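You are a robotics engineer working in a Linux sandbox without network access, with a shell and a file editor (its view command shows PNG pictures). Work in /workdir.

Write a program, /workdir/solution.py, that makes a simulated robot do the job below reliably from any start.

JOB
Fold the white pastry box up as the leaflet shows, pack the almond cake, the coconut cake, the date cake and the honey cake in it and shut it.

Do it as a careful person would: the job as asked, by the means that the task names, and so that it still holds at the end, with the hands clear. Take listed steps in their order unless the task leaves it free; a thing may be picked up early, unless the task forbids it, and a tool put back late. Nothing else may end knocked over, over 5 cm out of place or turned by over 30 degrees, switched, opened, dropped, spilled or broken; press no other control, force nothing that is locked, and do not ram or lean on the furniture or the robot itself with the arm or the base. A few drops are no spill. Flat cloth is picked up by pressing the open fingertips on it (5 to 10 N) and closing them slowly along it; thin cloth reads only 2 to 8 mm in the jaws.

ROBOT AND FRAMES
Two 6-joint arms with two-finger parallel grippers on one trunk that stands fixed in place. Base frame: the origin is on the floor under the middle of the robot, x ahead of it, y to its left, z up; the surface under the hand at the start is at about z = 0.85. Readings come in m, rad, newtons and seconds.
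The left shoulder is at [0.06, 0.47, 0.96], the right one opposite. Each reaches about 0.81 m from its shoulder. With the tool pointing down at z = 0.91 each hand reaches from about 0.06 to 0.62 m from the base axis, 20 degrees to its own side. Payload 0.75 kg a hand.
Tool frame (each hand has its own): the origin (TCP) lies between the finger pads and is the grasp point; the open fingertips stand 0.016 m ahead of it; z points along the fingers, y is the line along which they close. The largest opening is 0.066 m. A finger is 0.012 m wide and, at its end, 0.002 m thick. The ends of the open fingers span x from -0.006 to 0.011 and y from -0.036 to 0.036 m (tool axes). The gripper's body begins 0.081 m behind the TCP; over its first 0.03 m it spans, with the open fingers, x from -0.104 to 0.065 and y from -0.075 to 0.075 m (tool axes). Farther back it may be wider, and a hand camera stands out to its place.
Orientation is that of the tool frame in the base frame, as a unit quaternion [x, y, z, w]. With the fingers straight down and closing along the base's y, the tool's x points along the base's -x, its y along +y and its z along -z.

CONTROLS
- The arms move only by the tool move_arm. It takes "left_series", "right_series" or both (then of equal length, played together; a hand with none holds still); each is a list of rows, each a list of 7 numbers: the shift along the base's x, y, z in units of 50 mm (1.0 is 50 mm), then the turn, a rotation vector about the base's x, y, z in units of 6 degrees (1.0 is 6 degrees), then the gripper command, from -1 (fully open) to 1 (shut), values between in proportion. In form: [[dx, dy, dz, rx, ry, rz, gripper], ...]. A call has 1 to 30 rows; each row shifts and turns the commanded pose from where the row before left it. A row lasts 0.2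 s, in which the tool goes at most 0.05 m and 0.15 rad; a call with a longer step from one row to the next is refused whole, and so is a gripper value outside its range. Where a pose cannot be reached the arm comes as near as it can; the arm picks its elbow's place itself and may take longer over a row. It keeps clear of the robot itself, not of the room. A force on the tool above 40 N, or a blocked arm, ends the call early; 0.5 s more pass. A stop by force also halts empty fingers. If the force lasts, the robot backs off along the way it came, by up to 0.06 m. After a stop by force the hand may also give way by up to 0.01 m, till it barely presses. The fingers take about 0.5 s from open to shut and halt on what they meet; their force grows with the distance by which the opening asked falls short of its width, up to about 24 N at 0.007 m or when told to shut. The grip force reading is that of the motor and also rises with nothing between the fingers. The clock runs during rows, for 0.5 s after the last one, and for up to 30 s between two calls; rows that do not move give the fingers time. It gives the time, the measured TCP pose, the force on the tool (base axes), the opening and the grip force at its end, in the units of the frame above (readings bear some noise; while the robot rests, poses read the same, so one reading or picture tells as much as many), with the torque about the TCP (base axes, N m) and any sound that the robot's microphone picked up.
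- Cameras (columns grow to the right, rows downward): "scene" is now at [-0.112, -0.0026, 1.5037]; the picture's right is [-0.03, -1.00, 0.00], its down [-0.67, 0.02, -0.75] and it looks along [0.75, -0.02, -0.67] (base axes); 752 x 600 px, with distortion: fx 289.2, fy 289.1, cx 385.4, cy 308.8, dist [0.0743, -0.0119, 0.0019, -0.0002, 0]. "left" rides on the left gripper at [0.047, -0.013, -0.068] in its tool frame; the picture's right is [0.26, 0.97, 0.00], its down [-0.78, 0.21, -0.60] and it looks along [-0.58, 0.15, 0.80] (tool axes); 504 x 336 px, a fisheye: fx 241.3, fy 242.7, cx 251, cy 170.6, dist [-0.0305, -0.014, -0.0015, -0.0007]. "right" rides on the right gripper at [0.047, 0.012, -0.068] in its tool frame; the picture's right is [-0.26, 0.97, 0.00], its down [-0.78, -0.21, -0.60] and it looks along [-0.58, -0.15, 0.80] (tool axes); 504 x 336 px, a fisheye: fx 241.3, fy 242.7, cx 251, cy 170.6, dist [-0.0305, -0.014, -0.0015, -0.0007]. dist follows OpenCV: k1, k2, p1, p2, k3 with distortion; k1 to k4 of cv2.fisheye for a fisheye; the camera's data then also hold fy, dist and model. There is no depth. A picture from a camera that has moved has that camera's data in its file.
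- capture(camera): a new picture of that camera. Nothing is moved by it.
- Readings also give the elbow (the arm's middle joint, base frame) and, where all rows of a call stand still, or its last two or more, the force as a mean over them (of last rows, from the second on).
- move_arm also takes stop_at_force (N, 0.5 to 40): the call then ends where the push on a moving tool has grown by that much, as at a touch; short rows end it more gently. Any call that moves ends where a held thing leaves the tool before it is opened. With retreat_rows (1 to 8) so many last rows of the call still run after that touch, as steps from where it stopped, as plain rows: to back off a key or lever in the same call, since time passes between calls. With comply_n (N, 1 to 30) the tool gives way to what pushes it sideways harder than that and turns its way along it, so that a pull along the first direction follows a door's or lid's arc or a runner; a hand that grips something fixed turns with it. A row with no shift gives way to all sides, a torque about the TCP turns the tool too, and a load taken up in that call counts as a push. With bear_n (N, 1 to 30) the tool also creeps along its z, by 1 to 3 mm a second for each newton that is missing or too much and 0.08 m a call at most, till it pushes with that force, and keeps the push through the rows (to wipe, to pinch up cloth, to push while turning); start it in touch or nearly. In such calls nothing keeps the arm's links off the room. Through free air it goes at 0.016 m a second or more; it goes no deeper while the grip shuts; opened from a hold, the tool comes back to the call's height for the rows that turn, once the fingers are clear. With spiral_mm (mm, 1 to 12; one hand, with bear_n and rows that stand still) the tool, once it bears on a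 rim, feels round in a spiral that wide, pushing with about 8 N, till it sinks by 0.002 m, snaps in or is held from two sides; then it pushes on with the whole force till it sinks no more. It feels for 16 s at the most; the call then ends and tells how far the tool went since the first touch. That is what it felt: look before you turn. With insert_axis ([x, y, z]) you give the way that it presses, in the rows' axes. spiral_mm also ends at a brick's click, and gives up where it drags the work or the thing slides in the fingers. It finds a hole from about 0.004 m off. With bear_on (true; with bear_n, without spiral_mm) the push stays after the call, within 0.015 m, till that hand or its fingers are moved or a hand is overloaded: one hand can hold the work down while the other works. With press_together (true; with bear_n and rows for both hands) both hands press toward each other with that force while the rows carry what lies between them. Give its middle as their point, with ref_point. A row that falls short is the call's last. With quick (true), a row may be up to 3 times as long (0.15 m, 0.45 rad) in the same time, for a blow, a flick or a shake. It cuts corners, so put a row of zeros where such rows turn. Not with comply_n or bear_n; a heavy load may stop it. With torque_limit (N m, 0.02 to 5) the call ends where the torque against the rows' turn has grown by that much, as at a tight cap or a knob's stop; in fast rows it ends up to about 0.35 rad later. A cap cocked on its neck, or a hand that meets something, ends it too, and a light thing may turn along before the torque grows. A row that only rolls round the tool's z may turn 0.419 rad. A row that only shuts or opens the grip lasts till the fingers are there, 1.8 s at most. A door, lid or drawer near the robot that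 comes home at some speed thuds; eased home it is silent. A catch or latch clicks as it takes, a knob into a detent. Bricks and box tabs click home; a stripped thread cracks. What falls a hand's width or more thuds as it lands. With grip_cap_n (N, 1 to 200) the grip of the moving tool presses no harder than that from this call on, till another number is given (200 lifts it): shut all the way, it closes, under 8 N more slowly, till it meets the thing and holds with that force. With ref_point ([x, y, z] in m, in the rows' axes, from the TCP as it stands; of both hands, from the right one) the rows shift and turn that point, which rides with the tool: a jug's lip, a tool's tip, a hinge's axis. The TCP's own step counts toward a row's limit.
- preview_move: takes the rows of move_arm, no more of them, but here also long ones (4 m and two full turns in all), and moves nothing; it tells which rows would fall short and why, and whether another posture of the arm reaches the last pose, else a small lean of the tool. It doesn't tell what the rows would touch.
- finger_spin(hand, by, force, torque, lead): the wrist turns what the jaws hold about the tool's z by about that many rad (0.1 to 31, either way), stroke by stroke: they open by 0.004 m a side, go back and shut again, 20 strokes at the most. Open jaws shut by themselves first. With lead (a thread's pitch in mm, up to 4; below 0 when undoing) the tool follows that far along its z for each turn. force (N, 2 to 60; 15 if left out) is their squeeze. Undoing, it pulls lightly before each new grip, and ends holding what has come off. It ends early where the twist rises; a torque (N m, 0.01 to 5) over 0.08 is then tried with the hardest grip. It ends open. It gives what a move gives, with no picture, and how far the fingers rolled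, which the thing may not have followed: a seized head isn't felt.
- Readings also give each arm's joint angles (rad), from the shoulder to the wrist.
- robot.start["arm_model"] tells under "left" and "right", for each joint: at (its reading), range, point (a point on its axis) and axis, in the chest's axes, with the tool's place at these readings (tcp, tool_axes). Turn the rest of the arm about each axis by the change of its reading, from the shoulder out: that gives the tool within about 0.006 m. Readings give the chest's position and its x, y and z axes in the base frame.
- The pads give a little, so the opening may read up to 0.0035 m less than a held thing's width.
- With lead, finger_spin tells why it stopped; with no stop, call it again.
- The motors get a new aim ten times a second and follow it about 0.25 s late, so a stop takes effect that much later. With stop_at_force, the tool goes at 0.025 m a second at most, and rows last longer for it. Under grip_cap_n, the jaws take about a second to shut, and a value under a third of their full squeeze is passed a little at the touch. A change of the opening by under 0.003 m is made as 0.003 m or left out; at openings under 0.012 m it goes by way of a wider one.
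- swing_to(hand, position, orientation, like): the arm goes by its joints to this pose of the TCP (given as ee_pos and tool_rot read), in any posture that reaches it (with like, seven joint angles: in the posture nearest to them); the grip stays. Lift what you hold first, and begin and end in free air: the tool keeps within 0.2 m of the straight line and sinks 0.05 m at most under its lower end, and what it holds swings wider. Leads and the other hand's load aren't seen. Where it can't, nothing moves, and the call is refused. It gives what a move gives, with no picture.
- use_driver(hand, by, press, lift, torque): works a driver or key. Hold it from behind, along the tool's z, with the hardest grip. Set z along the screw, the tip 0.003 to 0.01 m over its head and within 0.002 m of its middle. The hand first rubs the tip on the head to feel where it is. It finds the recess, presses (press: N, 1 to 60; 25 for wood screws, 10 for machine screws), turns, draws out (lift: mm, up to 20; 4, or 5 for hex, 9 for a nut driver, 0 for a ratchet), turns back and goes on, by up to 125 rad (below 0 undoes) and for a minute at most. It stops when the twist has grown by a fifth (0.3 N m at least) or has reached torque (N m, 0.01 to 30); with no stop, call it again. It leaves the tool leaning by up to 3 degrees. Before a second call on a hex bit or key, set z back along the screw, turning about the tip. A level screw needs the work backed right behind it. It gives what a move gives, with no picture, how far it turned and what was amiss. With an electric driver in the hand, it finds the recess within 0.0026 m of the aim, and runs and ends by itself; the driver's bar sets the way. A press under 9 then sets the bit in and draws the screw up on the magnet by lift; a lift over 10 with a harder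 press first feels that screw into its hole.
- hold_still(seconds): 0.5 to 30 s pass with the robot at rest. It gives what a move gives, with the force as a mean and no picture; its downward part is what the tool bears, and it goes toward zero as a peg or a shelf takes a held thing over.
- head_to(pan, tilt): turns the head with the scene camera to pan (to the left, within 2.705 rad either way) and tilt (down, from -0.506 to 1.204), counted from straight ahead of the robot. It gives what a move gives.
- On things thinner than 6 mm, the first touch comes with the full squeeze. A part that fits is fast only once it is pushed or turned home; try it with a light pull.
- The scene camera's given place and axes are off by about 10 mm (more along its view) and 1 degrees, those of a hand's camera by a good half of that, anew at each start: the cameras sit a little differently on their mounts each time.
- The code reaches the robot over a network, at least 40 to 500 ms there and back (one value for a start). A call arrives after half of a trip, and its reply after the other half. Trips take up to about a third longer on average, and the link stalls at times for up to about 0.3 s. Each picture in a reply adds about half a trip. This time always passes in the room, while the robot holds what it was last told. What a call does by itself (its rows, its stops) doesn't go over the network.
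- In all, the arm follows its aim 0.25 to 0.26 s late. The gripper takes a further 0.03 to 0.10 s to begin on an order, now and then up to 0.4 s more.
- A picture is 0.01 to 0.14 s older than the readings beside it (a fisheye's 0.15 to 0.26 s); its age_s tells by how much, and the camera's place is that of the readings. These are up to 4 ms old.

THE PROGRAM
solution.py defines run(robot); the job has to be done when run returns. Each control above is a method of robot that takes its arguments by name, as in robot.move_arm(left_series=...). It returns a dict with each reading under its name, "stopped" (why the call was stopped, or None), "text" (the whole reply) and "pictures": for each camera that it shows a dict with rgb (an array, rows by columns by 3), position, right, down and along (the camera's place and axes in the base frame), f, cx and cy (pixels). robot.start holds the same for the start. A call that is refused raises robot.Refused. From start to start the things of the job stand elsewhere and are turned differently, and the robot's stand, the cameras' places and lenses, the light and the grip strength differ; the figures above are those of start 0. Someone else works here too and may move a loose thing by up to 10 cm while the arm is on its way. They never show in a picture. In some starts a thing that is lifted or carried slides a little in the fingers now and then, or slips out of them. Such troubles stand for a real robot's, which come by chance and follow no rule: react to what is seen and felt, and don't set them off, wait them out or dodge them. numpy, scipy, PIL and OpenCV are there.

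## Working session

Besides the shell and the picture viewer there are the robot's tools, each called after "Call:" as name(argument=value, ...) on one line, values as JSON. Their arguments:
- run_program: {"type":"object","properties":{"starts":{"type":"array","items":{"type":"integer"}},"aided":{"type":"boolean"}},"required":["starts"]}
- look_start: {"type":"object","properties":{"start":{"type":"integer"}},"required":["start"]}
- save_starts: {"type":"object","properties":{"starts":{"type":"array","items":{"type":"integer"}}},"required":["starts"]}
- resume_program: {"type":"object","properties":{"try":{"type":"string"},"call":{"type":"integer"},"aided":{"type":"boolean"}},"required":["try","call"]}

Start 0 reads:
time: 0.0
left_ee_pos: [0.2711, 0.1022, 1.0553]
left_tool_rot: [0.002, 1.0, 0.01, -0.005]
left_ft_force: [0.2, -0.6, 0.1]
left_moment: [-0.03, 0.0, 0.01]
left_opening: 0.066
left_finger_force: 0.0
left_joint angles: [1.051, 0.241, 0.0, 1.271, 0.0, 1.655, 1.045]
left_elbow: [0.1241, 0.358, 1.237]
right_ee_pos: [0.3093, -0.1717, 1.0566]
right_tool_rot: [-0.002, 1.0, -0.008, -0.006]
right_ft_force: [0.8, 0.6, 0.1]
right_moment: [-0.02, -0.01, -0.02]
right_opening: 0.066
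right_finger_force: 0.1
right_joint angles: [0.874, 0.113, 0.0, 1.442, 0.0, 1.607, 0.869]
right_elbow: [0.1203, -0.3991, 1.251]
chest position: [-0.0, 0.0, 0.9599]
chest axes: [[1.0, 0.0, 0.0], [0.0, 1.0, 0.0], [0.0, 0.0, 1.0]]
head pan, tilt: [-0.028, 0.728]
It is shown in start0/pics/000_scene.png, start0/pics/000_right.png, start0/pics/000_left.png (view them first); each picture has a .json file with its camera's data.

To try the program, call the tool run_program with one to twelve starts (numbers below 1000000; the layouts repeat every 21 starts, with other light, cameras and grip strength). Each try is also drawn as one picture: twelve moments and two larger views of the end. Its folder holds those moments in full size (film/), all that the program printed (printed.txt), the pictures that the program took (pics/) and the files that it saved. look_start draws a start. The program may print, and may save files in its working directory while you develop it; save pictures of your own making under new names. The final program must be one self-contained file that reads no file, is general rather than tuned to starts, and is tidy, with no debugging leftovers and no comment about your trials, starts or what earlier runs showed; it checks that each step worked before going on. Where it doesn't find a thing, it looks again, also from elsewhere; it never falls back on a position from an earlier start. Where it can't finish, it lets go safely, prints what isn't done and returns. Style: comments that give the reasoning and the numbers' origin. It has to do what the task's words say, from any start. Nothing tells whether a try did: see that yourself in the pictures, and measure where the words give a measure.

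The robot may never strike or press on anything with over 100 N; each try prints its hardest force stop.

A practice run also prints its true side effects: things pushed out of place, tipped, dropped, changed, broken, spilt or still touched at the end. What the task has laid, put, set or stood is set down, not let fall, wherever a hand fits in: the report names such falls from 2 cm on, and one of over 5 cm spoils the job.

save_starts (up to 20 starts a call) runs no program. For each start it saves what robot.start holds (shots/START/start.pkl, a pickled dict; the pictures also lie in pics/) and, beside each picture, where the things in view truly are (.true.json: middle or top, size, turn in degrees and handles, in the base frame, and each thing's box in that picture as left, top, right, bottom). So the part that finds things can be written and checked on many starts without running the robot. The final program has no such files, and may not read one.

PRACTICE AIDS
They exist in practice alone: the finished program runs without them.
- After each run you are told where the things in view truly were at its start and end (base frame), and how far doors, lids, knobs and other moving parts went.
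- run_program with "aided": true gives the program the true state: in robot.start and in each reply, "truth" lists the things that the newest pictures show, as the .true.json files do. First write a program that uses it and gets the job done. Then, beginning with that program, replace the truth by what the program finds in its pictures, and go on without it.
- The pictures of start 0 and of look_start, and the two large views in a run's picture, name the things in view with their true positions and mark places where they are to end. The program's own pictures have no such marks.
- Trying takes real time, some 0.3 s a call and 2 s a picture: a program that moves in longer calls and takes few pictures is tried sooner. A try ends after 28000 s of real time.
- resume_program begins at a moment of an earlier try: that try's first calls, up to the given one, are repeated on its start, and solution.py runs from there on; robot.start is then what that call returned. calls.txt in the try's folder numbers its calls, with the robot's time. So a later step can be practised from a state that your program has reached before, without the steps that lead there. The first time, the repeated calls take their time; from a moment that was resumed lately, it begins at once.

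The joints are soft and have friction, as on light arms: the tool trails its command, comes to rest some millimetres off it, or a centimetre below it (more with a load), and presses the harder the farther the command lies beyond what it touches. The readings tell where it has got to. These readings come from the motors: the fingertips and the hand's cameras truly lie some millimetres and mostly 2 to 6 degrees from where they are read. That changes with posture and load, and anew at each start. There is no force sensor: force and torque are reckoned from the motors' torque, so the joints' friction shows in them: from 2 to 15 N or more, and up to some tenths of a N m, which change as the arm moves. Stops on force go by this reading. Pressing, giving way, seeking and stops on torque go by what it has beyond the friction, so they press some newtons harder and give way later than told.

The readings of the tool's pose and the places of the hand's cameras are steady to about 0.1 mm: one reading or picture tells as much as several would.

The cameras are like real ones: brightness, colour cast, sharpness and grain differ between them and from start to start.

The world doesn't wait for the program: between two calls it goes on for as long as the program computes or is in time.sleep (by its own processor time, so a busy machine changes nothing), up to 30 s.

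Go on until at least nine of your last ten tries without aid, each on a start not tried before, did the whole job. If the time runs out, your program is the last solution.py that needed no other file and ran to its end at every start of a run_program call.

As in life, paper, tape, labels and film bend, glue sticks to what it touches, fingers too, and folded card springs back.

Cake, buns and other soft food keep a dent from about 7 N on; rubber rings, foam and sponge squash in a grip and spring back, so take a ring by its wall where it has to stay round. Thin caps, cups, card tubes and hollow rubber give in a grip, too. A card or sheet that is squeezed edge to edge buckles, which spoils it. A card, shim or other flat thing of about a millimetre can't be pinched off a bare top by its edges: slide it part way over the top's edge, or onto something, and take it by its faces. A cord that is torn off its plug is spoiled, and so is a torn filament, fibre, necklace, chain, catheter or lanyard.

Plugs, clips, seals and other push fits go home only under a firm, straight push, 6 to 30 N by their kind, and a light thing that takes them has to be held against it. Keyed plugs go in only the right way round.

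```bash
cd /workdir; ls -laR . | head -50; for f in start0/pics/*.json; do echo $f; cat $f; echo; done; nproc; free -g; python3 -c "import cv2, numpy, scipy; print(cv2.__version__, numpy.__version__, scipy.__version__)"
```

```text
.:
total 16
drwxr-xr-x  4 agent agent 4096 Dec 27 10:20 .
drwxr-xr-x 22 root  root  4096 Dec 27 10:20 ..
drwxr-xr-x  2 agent agent 4096 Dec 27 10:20 pics
drwxr-xr-x  3 agent agent 4096 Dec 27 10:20 start0

./pics:
total 8
drwxr-xr-x 2 agent agent 4096 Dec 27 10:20 .
drwxr-xr-x 4 agent agent 4096 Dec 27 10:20 ..

./start0:
total 12
drwxr-xr-x 3 agent agent 4096 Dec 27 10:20 .
drwxr-xr-x 4 agent agent 4096 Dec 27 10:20 ..
drwxr-xr-x 2 agent agent 4096 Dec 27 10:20 pics

./start0/pics:
total 1148
drwxr-xr-x 2 agent agent   4096 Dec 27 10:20 .
drwxr-xr-x 3 agent agent   4096 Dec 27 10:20 ..
-rw-r--r-- 1 agent agent    276 Jan  1  1970 000_left.json
-rw-r--r-- 1 agent agent 249878 Jan  1  1970 000_left.png
-rw-r--r-- 1 agent agent    277 Jan  1  1970 000_right.json
-rw-r--r-- 1 agent agent 271425 Jan  1  1970 000_right.png
-rw-r--r-- 1 agent agent    278 Jan  1  1970 000_scene.json
-rw-r--r-- 1 agent agent 625967 Jan  1  1970 000_scene.png
start0/pics/000_left.json
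{"position": [0.2232, 0.0892, 1.1235], "right": [-0.2534, 0.9671, 0.0224], "down": [0.7827, 0.1913, 0.5922], "along": [0.5684, 0.1676, -0.8054], "f": 241.3, "cx": 251.0, "cy": 170.6, "fy": 242.7, "dist": [-0.0305, -0.014, -0.0015, -0.0007], "model": "fisheye", "age_s": 0.234}
start0/pics/000_right.json
{"position": [0.263, -0.1583, 1.1259], "right": [0.2515, 0.9677, -0.0178], "down": [0.7842, -0.193, 0.5897], "along": [0.5672, -0.1623, -0.8074], "f": 241.3, "cx": 251.0, "cy": 170.6, "fy": 242.7, "dist": [-0.0305, -0.014, -0.0015, -0.0007], "model": "fisheye", "age_s": 0.215}
start0/pics/000_scene.json
{"position": [-0.112, -0.0026, 1.5037], "right": [-0.0277, -0.9996, 0.0], "down": [-0.6653, 0.0184, -0.7463], "along": [0.746, -0.0206, -0.6656], "f": 289.2, "cx": 385.4, "cy": 308.8, "fy": 289.1, "dist": [0.0743, -0.0119, 0.0019, -0.0002, 0], "model": "radial", "age_s": 0.044}
2
               total        used        free      shared  buff/cache   available
Mem:               3           0           3           0           0           3
Swap:              0           0           0
4.12.0 2.3.5 1.16.1
```

View /workdir/start0/pics/000_scene.png

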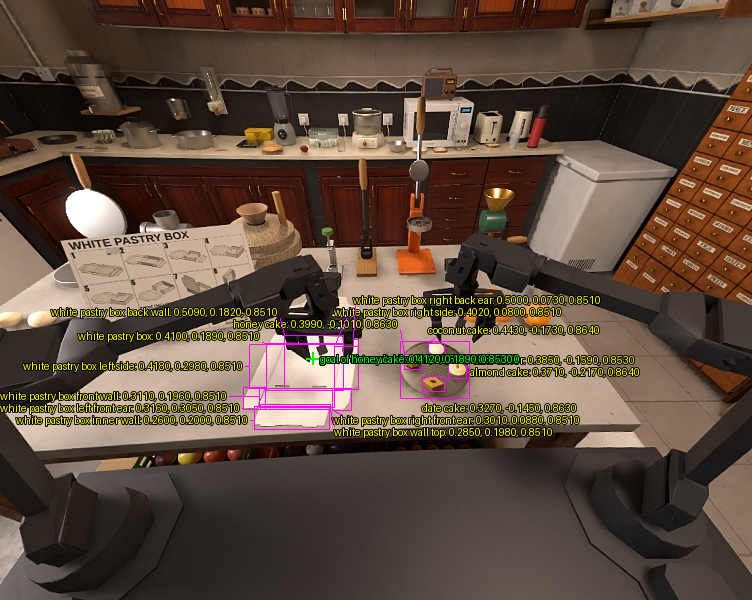

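View /workdir/start0/pics/000_right.png

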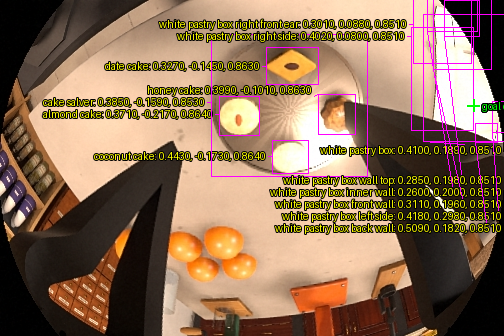

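View /workdir/start0/pics/000_left.png

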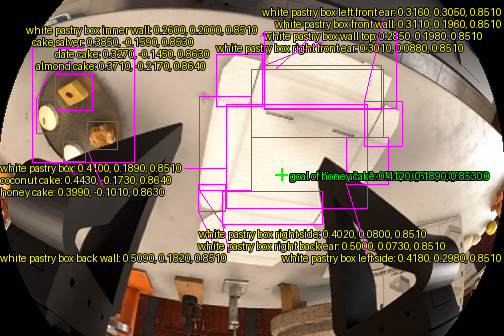

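Call:
save_starts(starts=[0,1,2,3,4,5,6,7,8,9,10,11,12,13,14,15,16,17,18,19])

```text
shots/0: start.pkl, pics/000_scene.true.json, pics/000_right.true.json, pics/000_left.true.json
shots/1: start.pkl, pics/000_scene.true.json, pics/000_right.true.json, pics/000_left.true.json
shots/2: start.pkl, pics/000_scene.true.json, pics/000_right.true.json, pics/000_left.true.json
shots/3: start.pkl, pics/000_scene.true.json, pics/000_right.true.json, pics/000_left.true.json
shots/4: start.pkl, pics/000_scene.true.json, pics/000_right.true.json, pics/000_left.true.json
shots/5: start.pkl, pics/000_scene.true.json, pics/000_right.true.json, pics/000_left.true.json
shots/6: start.pkl, pics/000_scene.true.json, pics/000_right.true.json, pics/000_left.true.json
shots/7: start.pkl, pics/000_scene.true.json, pics/000_right.true.json, pics/000_left.true.json
shots/8: start.pkl, pics/000_scene.true.json, pics/000_right.true.json, pics/000_left.true.json
shots/9: start.pkl, pics/000_scene.true.json, pics/000_right.true.json, pics/000_left.true.json
shots/10: start.pkl, pics/000_scene.true.json, pics/000_right.true.json, pics/000_left.true.json
shots/11: start.pkl, pics/000_scene.true.json, pics/000_right.true.json, pics/000_left.true.json
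shots/12: start.pkl, pics/000_scene.true.json, pics/000_right.true.json, pics/000_left.true.json
shots/13: start.pkl, pics/000_scene.true.json, pics/000_right.true.json, pics/000_left.true.json
shots/14: start.pkl, pics/000_scene.true.json, pics/000_right.true.json, pics/000_left.true.json
shots/15: start.pkl, pics/000_scene.true.json, pics/000_right.true.json, pics/000_left.true.json
shots/16: start.pkl, pics/000_scene.true.json, pics/000_right.true.json, pics/000_left.true.json
shots/17: start.pkl, pics/000_scene.true.json, pics/000_right.true.json, pics/000_left.true.json
shots/18: start.pkl, pics/000_scene.true.json, pics/000_right.true.json, pics/000_left.true.json
shots/19: start.pkl, pics/000_scene.true.json, pics/000_right.true.json, pics/000_left.true.json
```

```bash
cd /workdir; ls shots/0 shots/0/pics; cat shots/0/pics/000_scene.true.json; python3 -c "
import pickle
d=pickle.load(open('shots/0/start.pkl','rb'))
for k,v in d.items():
    if k=='pictures':
        for c,p in v.items(): print(c,{a:(b.shape if hasattr(b,'shape') else b) for a,b in p.items()})
    else: print(k,v)
"
```

```text
shots/0:
pics
start.pkl

shots/0/pics:
000_left.json
000_left.png
000_left.true.json
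000_right.json
000_right.png
000_right.true.json
000_scene.json
000_scene.png
000_scene.true.json
{"time_s": 0.0, "things": [{"name": "white pastry box", "centre": [0.41, 0.189, 0.851], "size": [0.173, 0.153, 0.003], "yaw": -94.0, "tilt": 0, "foot_top_z": [0.85, 0.853], "box": [266, 343, 343, 390]}, {"name": "almond cake", "centre": [0.371, -0.217, 0.864], "size": [0.046, 0.046, 0.02], "yaw": -14.0, "tilt": 0, "foot_top_z": [0.854, 0.873], "box": [448, 362, 466, 378]}, {"name": "white pastry box inside", "top": [0.412, 0.189, 0.853], "size": [0.146, 0.116], "yaw": -94.0}, {"name": "coconut cake", "centre": [0.443, -0.173, 0.864], "size": [0.046, 0.046, 0.02], "yaw": -104.0, "tilt": 0, "foot_top_z": [0.854, 0.873], "box": [428, 343, 444, 357]}, {"name": "date cake", "centre": [0.327, -0.145, 0.863], "size": [0.053, 0.036, 0.018], "yaw": -104.0, "tilt": 0, "foot_top_z": [0.854, 0.872], "box": [422, 376, 444, 391]}, {"name": "honey cake", "centre": [0.399, -0.101, 0.863], "size": [0.044, 0.044, 0.019], "yaw": -14.0, "tilt": 0, "foot_top_z": [0.854, 0.873], "box": [404, 354, 422, 369]}, {"name": "white pastry box right front ear", "centre": [0.301, 0.088, 0.851], "handles": [[0.279, 0.094, 0.851]], "moves": "turns", "axis": [0.07, 1.0, 0.0], "pivot": [0.329, 0.085, 0.851], "now": -0.0, "shut_open": [90.0, 0.0], "box": [332, 388, 351, 410]}, {"name": "cake salver", "centre": [0.385, -0.159, 0.853], "size": [0.186, 0.186, 0.007], "yaw": -59.0, "tilt": 0, "foot_top_z": [0.85, 0.857], "box": [400, 341, 469, 398]}, {"name": "white pastry box wall top", "centre": [0.285, 0.198, 0.851], "moves": "turns", "axis": [0.07, 1.0, 0.0], "pivot": [0.289, 0.198, 0.851], "now": -0.0, "shut_open": [90.0, 0.0], "box": [260, 404, 330, 409]}, {"name": "white pastry box inner wall", "centre": [0.26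, 0.2, 0.851], "handles": [[0.246, 0.201, 0.851]], "moves": "turns", "axis": [0.07, 1.0, 0.0], "pivot": [0.282, 0.198, 0.851], "now": -0.0, "shut_open": [90.0, 0.0], "box": [254, 406, 329, 429]}, {"name": "white pastry box front wall", "centre": [0.311, 0.196, 0.851], "moves": "turns", "axis": [0.07, 1.0, 0.0], "pivot": [0.334, 0.195, 0.851], "now": -0.0, "shut_open": [90.0, 0.0], "box": [259, 388, 334, 407]}, {"name": "white pastry box right side", "centre": [0.402, 0.08, 0.851], "moves": "turns", "axis": [-1.0, 0.07, 0.0], "pivot": [0.404, 0.103, 0.851], "now": 0.0, "shut_open": [90.0, 0.0], "box": [334, 346, 358, 389]}, {"name": "white pastry box left front ear", "centre": [0.316, 0.305, 0.851], "handles": [[0.294, 0.298, 0.851]], "moves": "turns", "axis": [0.07, 1.0, 0.0], "pivot": [0.345, 0.304, 0.851], "now": -0.0, "shut_open": [90.0, 0.0], "box": [243, 387, 265, 409]}, {"name": "white pastry box right back ear", "centre": [0.5, 0.073, 0.851], "handles": [[0.52, 0.076, 0.851]], "moves": "turns", "axis": [-0.07, -1.0, 0.0], "pivot": [0.475, 0.074, 0.851], "now": 0.0, "shut_open": [90.0, 0.0], "box": [353, 339, 358, 346]}, {"name": "white pastry box left side", "centre": [0.418, 0.298, 0.851], "moves": "turns", "axis": [1.0, -0.07, 0.0], "pivot": [0.416, 0.275, 0.851], "now": 0.0, "shut_open": [90.0, 0.0], "box": [249, 344, 284, 388]}, {"name": "white pastry box back wall", "centre": [0.509, 0.182, 0.851], "moves": "turns", "axis": [-0.07, -1.0, 0.0], "pivot": [0.486, 0.184, 0.851], "now": -0.0, "shut_open": [90.0, 0.0], "box": [284, 335, 343, 344]}]}stopped None
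text time: 0.0
left_ee_pos: [0.2711, 0.1022, 1.0553]
left_tool_rot: [0.002, 1.0, 0.01, -0.005]
left_ft_force: [0.2, -0.6, 0.1]
left_moment: [-0.03, 0.0, 0.01]
left_opening: 0.066
left_finger_force: 0.0
left_joint angles: [1.051, 0.241, 0.0, 1.271, 0.0, 1.655, 1.045]
left_elbow: [0.1241, 0.358, 1.237]
right_ee_pos: [0.3093, -0.1717, 1.0566]
right_tool_rot: [-0.002, 1.0, -0.008, -0.006]
right_ft_force: [0.8, 0.6, 0.1]
right_moment: [-0.02, -0.01, -0.02]
right_opening: 0.066
right_finger_force: 0.1
right_joint angles: [0.874, 0.113, 0.0, 1.442, 0.0, 1.607, 0.869]
right_elbow: [0.1203, -0.3991, 1.251]
chest position: [-0.0, 0.0, 0.9599]
chest axes: [[1.0, 0.0, 0.0], [0.0, 1.0, 0.0], [0.0, 0.0, 1.0]]
head pan, tilt: [-0.028, 0.728]
time 0.0
left_ee_pos [0.2711, 0.1022, 1.0553]
left_tool_rot [0.002, 1.0, 0.01, -0.005]
left_ft_force [0.2, -0.6, 0.1]
left_moment [-0.03, 0.0, 0.01]
left_opening 0.066
left_finger_force 0.0
left_joint angles [1.051, 0.241, 0.0, 1.271, 0.0, 1.655, 1.045]
left_elbow [0.1241, 0.358, 1.237]
right_ee_pos [0.3093, -0.1717, 1.0566]
right_tool_rot [-0.002, 1.0, -0.008, -0.006]
right_ft_force [0.8, 0.6, 0.1]
right_moment [-0.02, -0.01, -0.02]
right_opening 0.066
right_finger_force 0.1
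right_joint angles [0.874, 0.113, 0.0, 1.442, 0.0, 1.607, 0.869]
right_elbow [0.1203, -0.3991, 1.251]
chest position [-0.0, 0.0, 0.9599]
chest axes [[1.0, 0.0, 0.0], [0.0, 1.0, 0.0], [0.0, 0.0, 1.0]]
head pan, tilt [-0.028, 0.728]
scene {'position': (3,), 'right': (3,), 'down': (3,), 'along': (3,), 'f': 289.2, 'cx': 385.4, 'cy': 308.8, 'fy': 289.1, 'dist': (5,), 'model': 'radial', 'age_s': 0.044, 'rgb': (600, 752, 3)}
right {'position': (3,), 'right': (3,), 'down': (3,), 'along': (3,), 'f': 241.3, 'cx': 251.0, 'cy': 170.6, 'fy': 242.7, 'dist': (4,), 'model': 'fisheye', 'age_s': 0.215, 'rgb': (336, 504, 3)}
left {'position': (3,), 'right': (3,), 'down': (3,), 'along': (3,), 'f': 241.3, 'cx': 251.0, 'cy': 170.6, 'fy': 242.7, 'dist': (4,), 'model': 'fisheye', 'age_s': 0.234, 'rgb': (336, 504, 3)}
arm_model {'left': {'at': [1.04999, 0.24033, 0.0, 1.27043, 0.00052, 1.65405, 1.04598], 'range': [[-3.05433, 3.05433], [-1.81514, 1.22173], [0.0, 0.0], [0.03491, 3.10669], [-3.05433, 3.05433], [-1.8326, 2.19911], [-3.05433, 3.05433]], 'point': [[0.06, 0.47, -0.048], [0.06, 0.47, 0.0], [0.06, 0.47, 0.0], [0.1243, 0.3579, 0.2772], [0.2237, 0.1847, 0.2892], [0.2733, 0.0981, 0.2952], [0.2721, 0.1002, 0.1905]], 'axis': [[0.0, 0.0, -1.0], [0.8674, 0.4976, 0.0], [0.0, 0.0, 0.0], [0.8674, 0.4976, 0.0], [-0.4967, 0.8658, -0.06], [0.8674, 0.4976, -0.0005], [0.012, -0.0198, 0.9997]], 'slides': [False, False, False, False, False, False, False], 'tcp': [0.271, 0.1021, 0.0955], 'tool_axes': [[-0.9999, 0.0032, 0.0112], [0.0034, 0.9998, 0.0198], [-0.0112, 0.0198, -0.9997]]}, 'right': {'at': [0.87424, 0.11275, 0.0, 1.44182, 0.00035, 1.60762, 0.86987], 'range': [[-3.05433, 3.05433], [-1.81514, 1.22173], [0.0, 0.0], [0.03491, 3.10669], [-3.05433, 3.05433], [-1.8326, 2.19911], [-3.05433, 3.05433]], 'point':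 [[0.06, -0.47, -0.0481], [0.06, -0.47, 0.0], [0.06, -0.47, 0.0], [0.1196, -0.3987, 0.2914], [0.2479, -0.2453, 0.2946], [0.3121, -0.1686, 0.2962], [0.3107, -0.1702, 0.1915]], 'axis': [[0.0, 0.0, 1.0], [-0.7671, 0.6416, 0.0], [0.0, 0.0, 0.0], [-0.7671, 0.6416, 0.0], [0.6415, 0.767, 0.0162], [-0.7671, 0.6416, 0.0004], [-0.0135, -0.0156, -0.9998]], 'slides': [False, False, False, False, False, False, False], 'tcp': [0.3094, -0.1717, 0.0965], 'tool_axes': [[-0.9999, -0.0036, 0.0128], [-0.0038, 0.9999, -0.0155], [-0.0128, -0.0156, -0.9998]]}}
```

Call:
save_starts(starts=[20])

```text
shots/20: start.pkl, pics/000_scene.true.json, pics/000_right.true.json, pics/000_left.true.json
```

```bash
cd /workdir; mkdir -p v; python3 -c "
import json,cv2,numpy as np
for s in range(21):
    t={}
    for c in ['scene','left','right']:
        for th in json.load(open(f'shots/{s}/pics/000_{c}.true.json'))['things']: t[th['name']]=th
    print(s)
    for n in ['white pastry box','white pastry box inside','cake salver','almond cake','coconut cake','date cake','honey cake']:
        if n in t: print('   ',n,t[n].get('centre',t[n].get('top')),t[n]['size'],t[n]['yaw'])
    print('   ',[n for n in t if 'white pastry' not in n], len([n for n in t if 'white pastry' in n]))
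ims=[cv2.imread(f'shots/{s}/pics/000_scene.png') for s in range(21)]
for k in range(0,21,6):
    sub=[im[180:500,0:752] for im in ims[k:k+6]]
    while len(sub)<6: sub.append(np.zeros_like(sub[0]))
    cv2.imwrite(f'v/m{k}.png',np.vstack([np.hstack(sub[i:i+2]) for i in range(0,6,2)]))
im=ims[0][215:345,50:270]
cv2.imwrite('v/leaf.png',cv2.resize(im,None,fx=6,fy=6,interpolation=cv2.INTER_CUBIC))
"
```

```text
0
    white pastry box [0.41, 0.189, 0.851] [0.173, 0.153, 0.003] -94.0
    white pastry box inside [0.412, 0.189, 0.853] [0.146, 0.116] -94.0
    cake salver [0.385, -0.159, 0.853] [0.186, 0.186, 0.007] -59.0
    almond cake [0.371, -0.217, 0.864] [0.046, 0.046, 0.02] -14.0
    coconut cake [0.443, -0.173, 0.864] [0.046, 0.046, 0.02] -104.0
    date cake [0.327, -0.145, 0.863] [0.053, 0.036, 0.018] -104.0
    honey cake [0.399, -0.101, 0.863] [0.044, 0.044, 0.019] -14.0
    ['almond cake', 'coconut cake', 'date cake', 'honey cake', 'cake salver'] 11
1
    white pastry box [0.398, 0.069, 0.851] [0.173, 0.153, 0.003] -99.0
    white pastry box inside [0.4, 0.069, 0.853] [0.146, 0.116] -99.0
    cake salver [0.367, -0.307, 0.853] [0.186, 0.186, 0.007] 54.0
    almond cake [0.426, -0.297, 0.864] [0.046, 0.046, 0.02] 99.0
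    coconut cake [0.358, -0.248, 0.864] [0.046, 0.046, 0.02] 9.0
    date cake [0.377, -0.365, 0.863] [0.053, 0.036, 0.018] 9.0
    honey cake [0.309, -0.316, 0.863] [0.044, 0.044, 0.019] 99.0
    ['almond cake', 'coconut cake', 'date cake', 'honey cake', 'cake salver'] 11
2
    white pastry box [0.351, 0.103, 0.851] [0.173, 0.153, 0.003] -96.0
    white pastry box inside [0.353, 0.103, 0.853] [0.146, 0.116] -96.0
    almond cake [0.447, -0.295, 0.864] [0.046, 0.046, 0.02] 31.0
    coconut cake [0.467, -0.214, 0.864] [0.046, 0.046, 0.02] -59.0
    date cake [0.365, -0.275, 0.863] [0.053, 0.036, 0.018] -59.0
    honey cake [0.386, -0.193, 0.863] [0.044, 0.044, 0.019] 31.0
    ['almond cake', 'coconut cake', 'date cake', 'honey cake'] 12
3
    white pastry box [0.436, 0.238, 0.851] [0.173, 0.153, 0.003] -91.0
    white pastry box inside [0.438, 0.238, 0.853] [0.146, 0.116] -91.0
    almond cake [0.415, -0.066, 0.864] [0.046, 0.046, 0.02] -109.0
    coconut cake [0.453, -0.141, 0.864] [0.046, 0.046, 0.02] 161.0
    date cake [0.491, -0.028, 0.863] [0.053, 0.036, 0.018] 161.0
    honey cake [0.528, -0.104, 0.863] [0.044, 0.044, 0.019] -109.0
    ['almond cake', 'coconut cake', 'date cake', 'honey cake', 'orange'] 11
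4
    white pastry box [0.396, 0.298, 0.851] [0.173, 0.153, 0.003] -87.0
    white pastry box inside [0.398, 0.299, 0.853] [0.146, 0.116] -87.0
    almond cake [0.548, 0.016, 0.864] [0.046, 0.046, 0.02] 140.0
    coconut cake [0.464, 0.008, 0.864] [0.046, 0.046, 0.02] 50.0
    date cake [0.555, -0.068, 0.863] [0.053, 0.036, 0.018] 50.0
    honey cake [0.472, -0.075, 0.863] [0.044, 0.044, 0.019] 140.0
    ['almond cake', 'coconut cake', 'date cake', 'honey cake', 'orange'] 11
5
    white pastry box [0.388, 0.184, 0.851] [0.173, 0.153, 0.003] -86.0
    white pastry box inside [0.39, 0.185, 0.853] [0.146, 0.116] -86.0
    cake salver [0.377, -0.22, 0.853] [0.186, 0.186, 0.007] 91.0
    almond cake [0.419, -0.177, 0.864] [0.046, 0.046, 0.02] 136.0
    coconut cake [0.335, -0.179, 0.864] [0.046, 0.046, 0.02] 46.0
    date cake [0.42, -0.261, 0.863] [0.053, 0.036, 0.018] 46.0
    honey cake [0.336, -0.263, 0.863] [0.044, 0.044, 0.019] 136.0
    ['almond cake', 'coconut cake', 'date cake', 'honey cake', 'cake salver'] 11
6
    white pastry box [0.364, 0.218, 0.851] [0.173, 0.153, 0.003] -98.0
    white pastry box inside [0.365, 0.218, 0.853] [0.146, 0.116] -98.0
    cake salver [0.368, -0.091, 0.853] [0.186, 0.186, 0.007] 161.0
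    almond cake [0.342, -0.038, 0.864] [0.046, 0.046, 0.02] -154.0
    coconut cake [0.314, -0.117, 0.864] [0.046, 0.046, 0.02] 116.0
    date cake [0.421, -0.065, 0.863] [0.053, 0.036, 0.018] 116.0
    honey cake [0.394, -0.145, 0.863] [0.044, 0.044, 0.019] -154.0
    ['almond cake', 'coconut cake', 'date cake', 'honey cake', 'cake salver'] 11
7
    white pastry box [0.426, 0.175, 0.851] [0.173, 0.153, 0.003] -82.0
    white pastry box inside [0.428, 0.176, 0.853] [0.146, 0.116] -82.0
    cake salver [0.511, -0.171, 0.853] [0.186, 0.186, 0.007] -2.0
    almond cake [0.552, -0.214, 0.864] [0.046, 0.046, 0.02] 43.0
    coconut cake [0.554, -0.13, 0.864] [0.046, 0.046, 0.02] -47.0
    date cake [0.468, -0.211, 0.863] [0.053, 0.036, 0.018] -47.0
    honey cake [0.47, -0.127, 0.863] [0.044, 0.044, 0.019] 43.0
    ['almond cake', 'coconut cake', 'date cake', 'honey cake', 'cake salver'] 11
8
    white pastry box [0.395, 0.179, 0.851] [0.173, 0.153, 0.003] -104.0
    white pastry box inside [0.397, 0.179, 0.853] [0.146, 0.116] -104.0
    cake salver [0.377, -0.178, 0.853] [0.186, 0.186, 0.007] 29.0
    almond cake [0.434, -0.194, 0.864] [0.046, 0.046, 0.02] 74.0
    coconut cake [0.393, -0.121, 0.864] [0.046, 0.046, 0.02] -16.0
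    date cake [0.36, -0.235, 0.863] [0.053, 0.036, 0.018] -16.0
    honey cake [0.319, -0.162, 0.863] [0.044, 0.044, 0.019] 74.0
    ['almond cake', 'coconut cake', 'date cake', 'honey cake', 'cake salver'] 11
9
    white pastry box [0.368, 0.147, 0.851] [0.173, 0.153, 0.003] 35.0
    white pastry box inside [0.368, 0.149, 0.853] [0.146, 0.116] 35.0
    cake salver [0.374, -0.163, 0.853] [0.186, 0.186, 0.007] 143.0
    almond cake [0.365, -0.104, 0.864] [0.046, 0.046, 0.02] -172.0
    coconut cake [0.315, -0.172, 0.864] [0.046, 0.046, 0.02] 98.0
    date cake [0.433, -0.154, 0.863] [0.053, 0.036, 0.018] 98.0
    honey cake [0.383, -0.222, 0.863] [0.044, 0.044, 0.019] -172.0
    ['almond cake', 'coconut cake', 'date cake', 'honey cake', 'cake salver'] 11
10
    white pastry box [0.361, 0.221, 0.851] [0.173, 0.153, 0.003] -79.0
    white pastry box inside [0.363, 0.222, 0.853] [0.146, 0.116] -79.0
    cake salver [0.378, -0.1, 0.853] [0.186, 0.186, 0.007] 127.0
    almond cake [0.387, -0.041, 0.864] [0.046, 0.046, 0.02] 172.0
    coconut cake [0.319, -0.091, 0.864] [0.046, 0.046, 0.02] 82.0
    date cake [0.437, -0.108, 0.863] [0.053, 0.036, 0.018] 82.0
    honey cake [0.37, -0.158, 0.863] [0.044, 0.044, 0.019] 172.0
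    ['almond cake', 'coconut cake', 'date cake', 'honey cake', 'cake salver'] 11
11
    white pastry box [0.357, 0.258, 0.851] [0.173, 0.153, 0.003] -94.0
    white pastry box inside [0.359, 0.258, 0.853] [0.146, 0.116] -94.0
    cake salver [0.381, -0.058, 0.853] [0.186, 0.186, 0.007] -12.0
    almond cake [0.414, -0.108, 0.864] [0.046, 0.046, 0.02] 33.0
    coconut cake [0.431, -0.026, 0.864] [0.046, 0.046, 0.02] -57.0
    date cake [0.332, -0.091, 0.863] [0.053, 0.036, 0.018] -57.0
    honey cake [0.349, -0.009, 0.863] [0.044, 0.044, 0.019] 33.0
    ['almond cake', 'coconut cake', 'date cake', 'honey cake', 'cake salver'] 11
12
    white pastry box [0.387, 0.11, 0.851] [0.173, 0.153, 0.003] -121.0
    white pastry box inside [0.388, 0.109, 0.853] [0.146, 0.116] -121.0
    cake salver [0.373, -0.219, 0.853] [0.186, 0.186, 0.007] -57.0
    almond cake [0.361, -0.277, 0.864] [0.046, 0.046, 0.02] -12.0
    coconut cake [0.431, -0.231, 0.864] [0.046, 0.046, 0.02] -102.0
    date cake [0.315, -0.207, 0.863] [0.053, 0.036, 0.018] -102.0
    honey cake [0.385, -0.161, 0.863] [0.044, 0.044, 0.019] -12.0
    ['almond cake', 'coconut cake', 'date cake', 'honey cake', 'cake salver'] 11
13
    white pastry box [0.351, 0.066, 0.851] [0.173, 0.153, 0.003] -109.0
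    white pastry box inside [0.352, 0.066, 0.853] [0.146, 0.116] -109.0
    almond cake [0.397, -0.317, 0.864] [0.046, 0.046, 0.02] 16.0
    coconut cake [0.438, -0.244, 0.864] [0.046, 0.046, 0.02] -74.0
    date cake [0.324, -0.276, 0.863] [0.053, 0.036, 0.018] -74.0
    honey cake [0.364, -0.203, 0.863] [0.044, 0.044, 0.019] 16.0
    ['almond cake', 'coconut cake', 'date cake', 'honey cake'] 12
14
    white pastry box [0.435, 0.169, 0.851] [0.173, 0.153, 0.003] -82.0
    white pastry box inside [0.437, 0.169, 0.853] [0.146, 0.116] -82.0
    cake salver [0.371, -0.121, 0.853] [0.186, 0.186, 0.007] 61.0
    almond cake [0.428, -0.104, 0.864] [0.046, 0.046, 0.02] 106.0
    coconut cake [0.355, -0.064, 0.864] [0.046, 0.046, 0.02] 16.0
    date cake [0.388, -0.178, 0.863] [0.053, 0.036, 0.018] 16.0
    honey cake [0.314, -0.138, 0.863] [0.044, 0.044, 0.019] 106.0
    ['almond cake', 'coconut cake', 'date cake', 'honey cake', 'cake salver'] 11
15
    white pastry box [0.403, 0.186, 0.851] [0.173, 0.153, 0.003] -96.0
    white pastry box inside [0.405, 0.186, 0.853] [0.146, 0.116] -96.0
    cake salver [0.371, -0.128, 0.853] [0.186, 0.186, 0.007] -79.0
    almond cake [0.338, -0.177, 0.864] [0.046, 0.046, 0.02] -34.0
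    coconut cake [0.42, -0.162, 0.864] [0.046, 0.046, 0.02] -124.0
    date cake [0.322, -0.095, 0.863] [0.053, 0.036, 0.018] -124.0
    honey cake [0.405, -0.079, 0.863] [0.044, 0.044, 0.019] -34.0
    ['almond cake', 'coconut cake', 'date cake', 'honey cake', 'cake salver'] 11
16
    white pastry box [0.442, 0.144, 0.851] [0.173, 0.153, 0.003] -61.0
    white pastry box inside [0.443, 0.145, 0.853] [0.146, 0.116] -61.0
    almond cake [0.453, -0.058, 0.864] [0.046, 0.046, 0.02] -156.0
    coconut cake [0.423, -0.137, 0.864] [0.046, 0.046, 0.02] 114.0
    date cake [0.532, -0.088, 0.863] [0.053, 0.036, 0.018] 114.0
    honey cake [0.502, -0.166, 0.863] [0.044, 0.044, 0.019] -156.0
    ['almond cake', 'coconut cake', 'date cake', 'honey cake', 'orange'] 11
17
    white pastry box [0.431, 0.286, 0.851] [0.173, 0.153, 0.003] -103.0
    white pastry box inside [0.432, 0.286, 0.853] [0.146, 0.116] -103.0
    almond cake [0.483, -0.041, 0.864] [0.046, 0.046, 0.02] 130.0
    coconut cake [0.399, -0.033, 0.864] [0.046, 0.046, 0.02] 40.0
    date cake [0.475, -0.124, 0.863] [0.053, 0.036, 0.018] 40.0
    honey cake [0.391, -0.117, 0.863] [0.044, 0.044, 0.019] 130.0
    ['almond cake', 'coconut cake', 'date cake', 'honey cake'] 12
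18
    white pastry box [0.369, 0.182, 0.851] [0.173, 0.153, 0.003] -122.0
    white pastry box inside [0.371, 0.181, 0.853] [0.146, 0.116] -122.0
    cake salver [0.376, -0.13, 0.853] [0.186, 0.186, 0.007] 31.0
    almond cake [0.434, -0.145, 0.864] [0.046, 0.046, 0.02] 76.0
    coconut cake [0.391, -0.072, 0.864] [0.046, 0.046, 0.02] -14.0
    date cake [0.362, -0.187, 0.863] [0.053, 0.036, 0.018] -14.0
    honey cake [0.319, -0.115, 0.863] [0.044, 0.044, 0.019] 76.0
    ['almond cake', 'coconut cake', 'date cake', 'honey cake', 'cake salver'] 11
19
    white pastry box [0.474, 0.286, 0.851] [0.173, 0.153, 0.003] -83.0
    white pastry box inside [0.476, 0.286, 0.853] [0.146, 0.116] -83.0
    cake salver [0.448, -0.088, 0.853] [0.186, 0.186, 0.007] -76.0
    almond cake [0.418, -0.139, 0.864] [0.046, 0.046, 0.02] -31.0
    coconut cake [0.499, -0.118, 0.864] [0.046, 0.046, 0.02] -121.0
    date cake [0.397, -0.057, 0.863] [0.053, 0.036, 0.018] -121.0
    honey cake [0.479, -0.037, 0.863] [0.044, 0.044, 0.019] -31.0
    ['almond cake', 'coconut cake', 'date cake', 'honey cake', 'cake salver'] 11
20
    white pastry box [0.36, 0.277, 0.851] [0.173, 0.153, 0.003] -88.0
    white pastry box inside [0.362, 0.277, 0.853] [0.146, 0.116] -88.0
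    almond cake [0.458, 0.008, 0.864] [0.046, 0.046, 0.02] -135.0
    coconut cake [0.458, -0.076, 0.864] [0.046, 0.046, 0.02] 135.0
    date cake [0.542, 0.008, 0.863] [0.053, 0.036, 0.018] 135.0
    honey cake [0.542, -0.076, 0.863] [0.044, 0.044, 0.019] -135.0
    ['almond cake', 'coconut cake', 'date cake', 'honey cake'] 12
```

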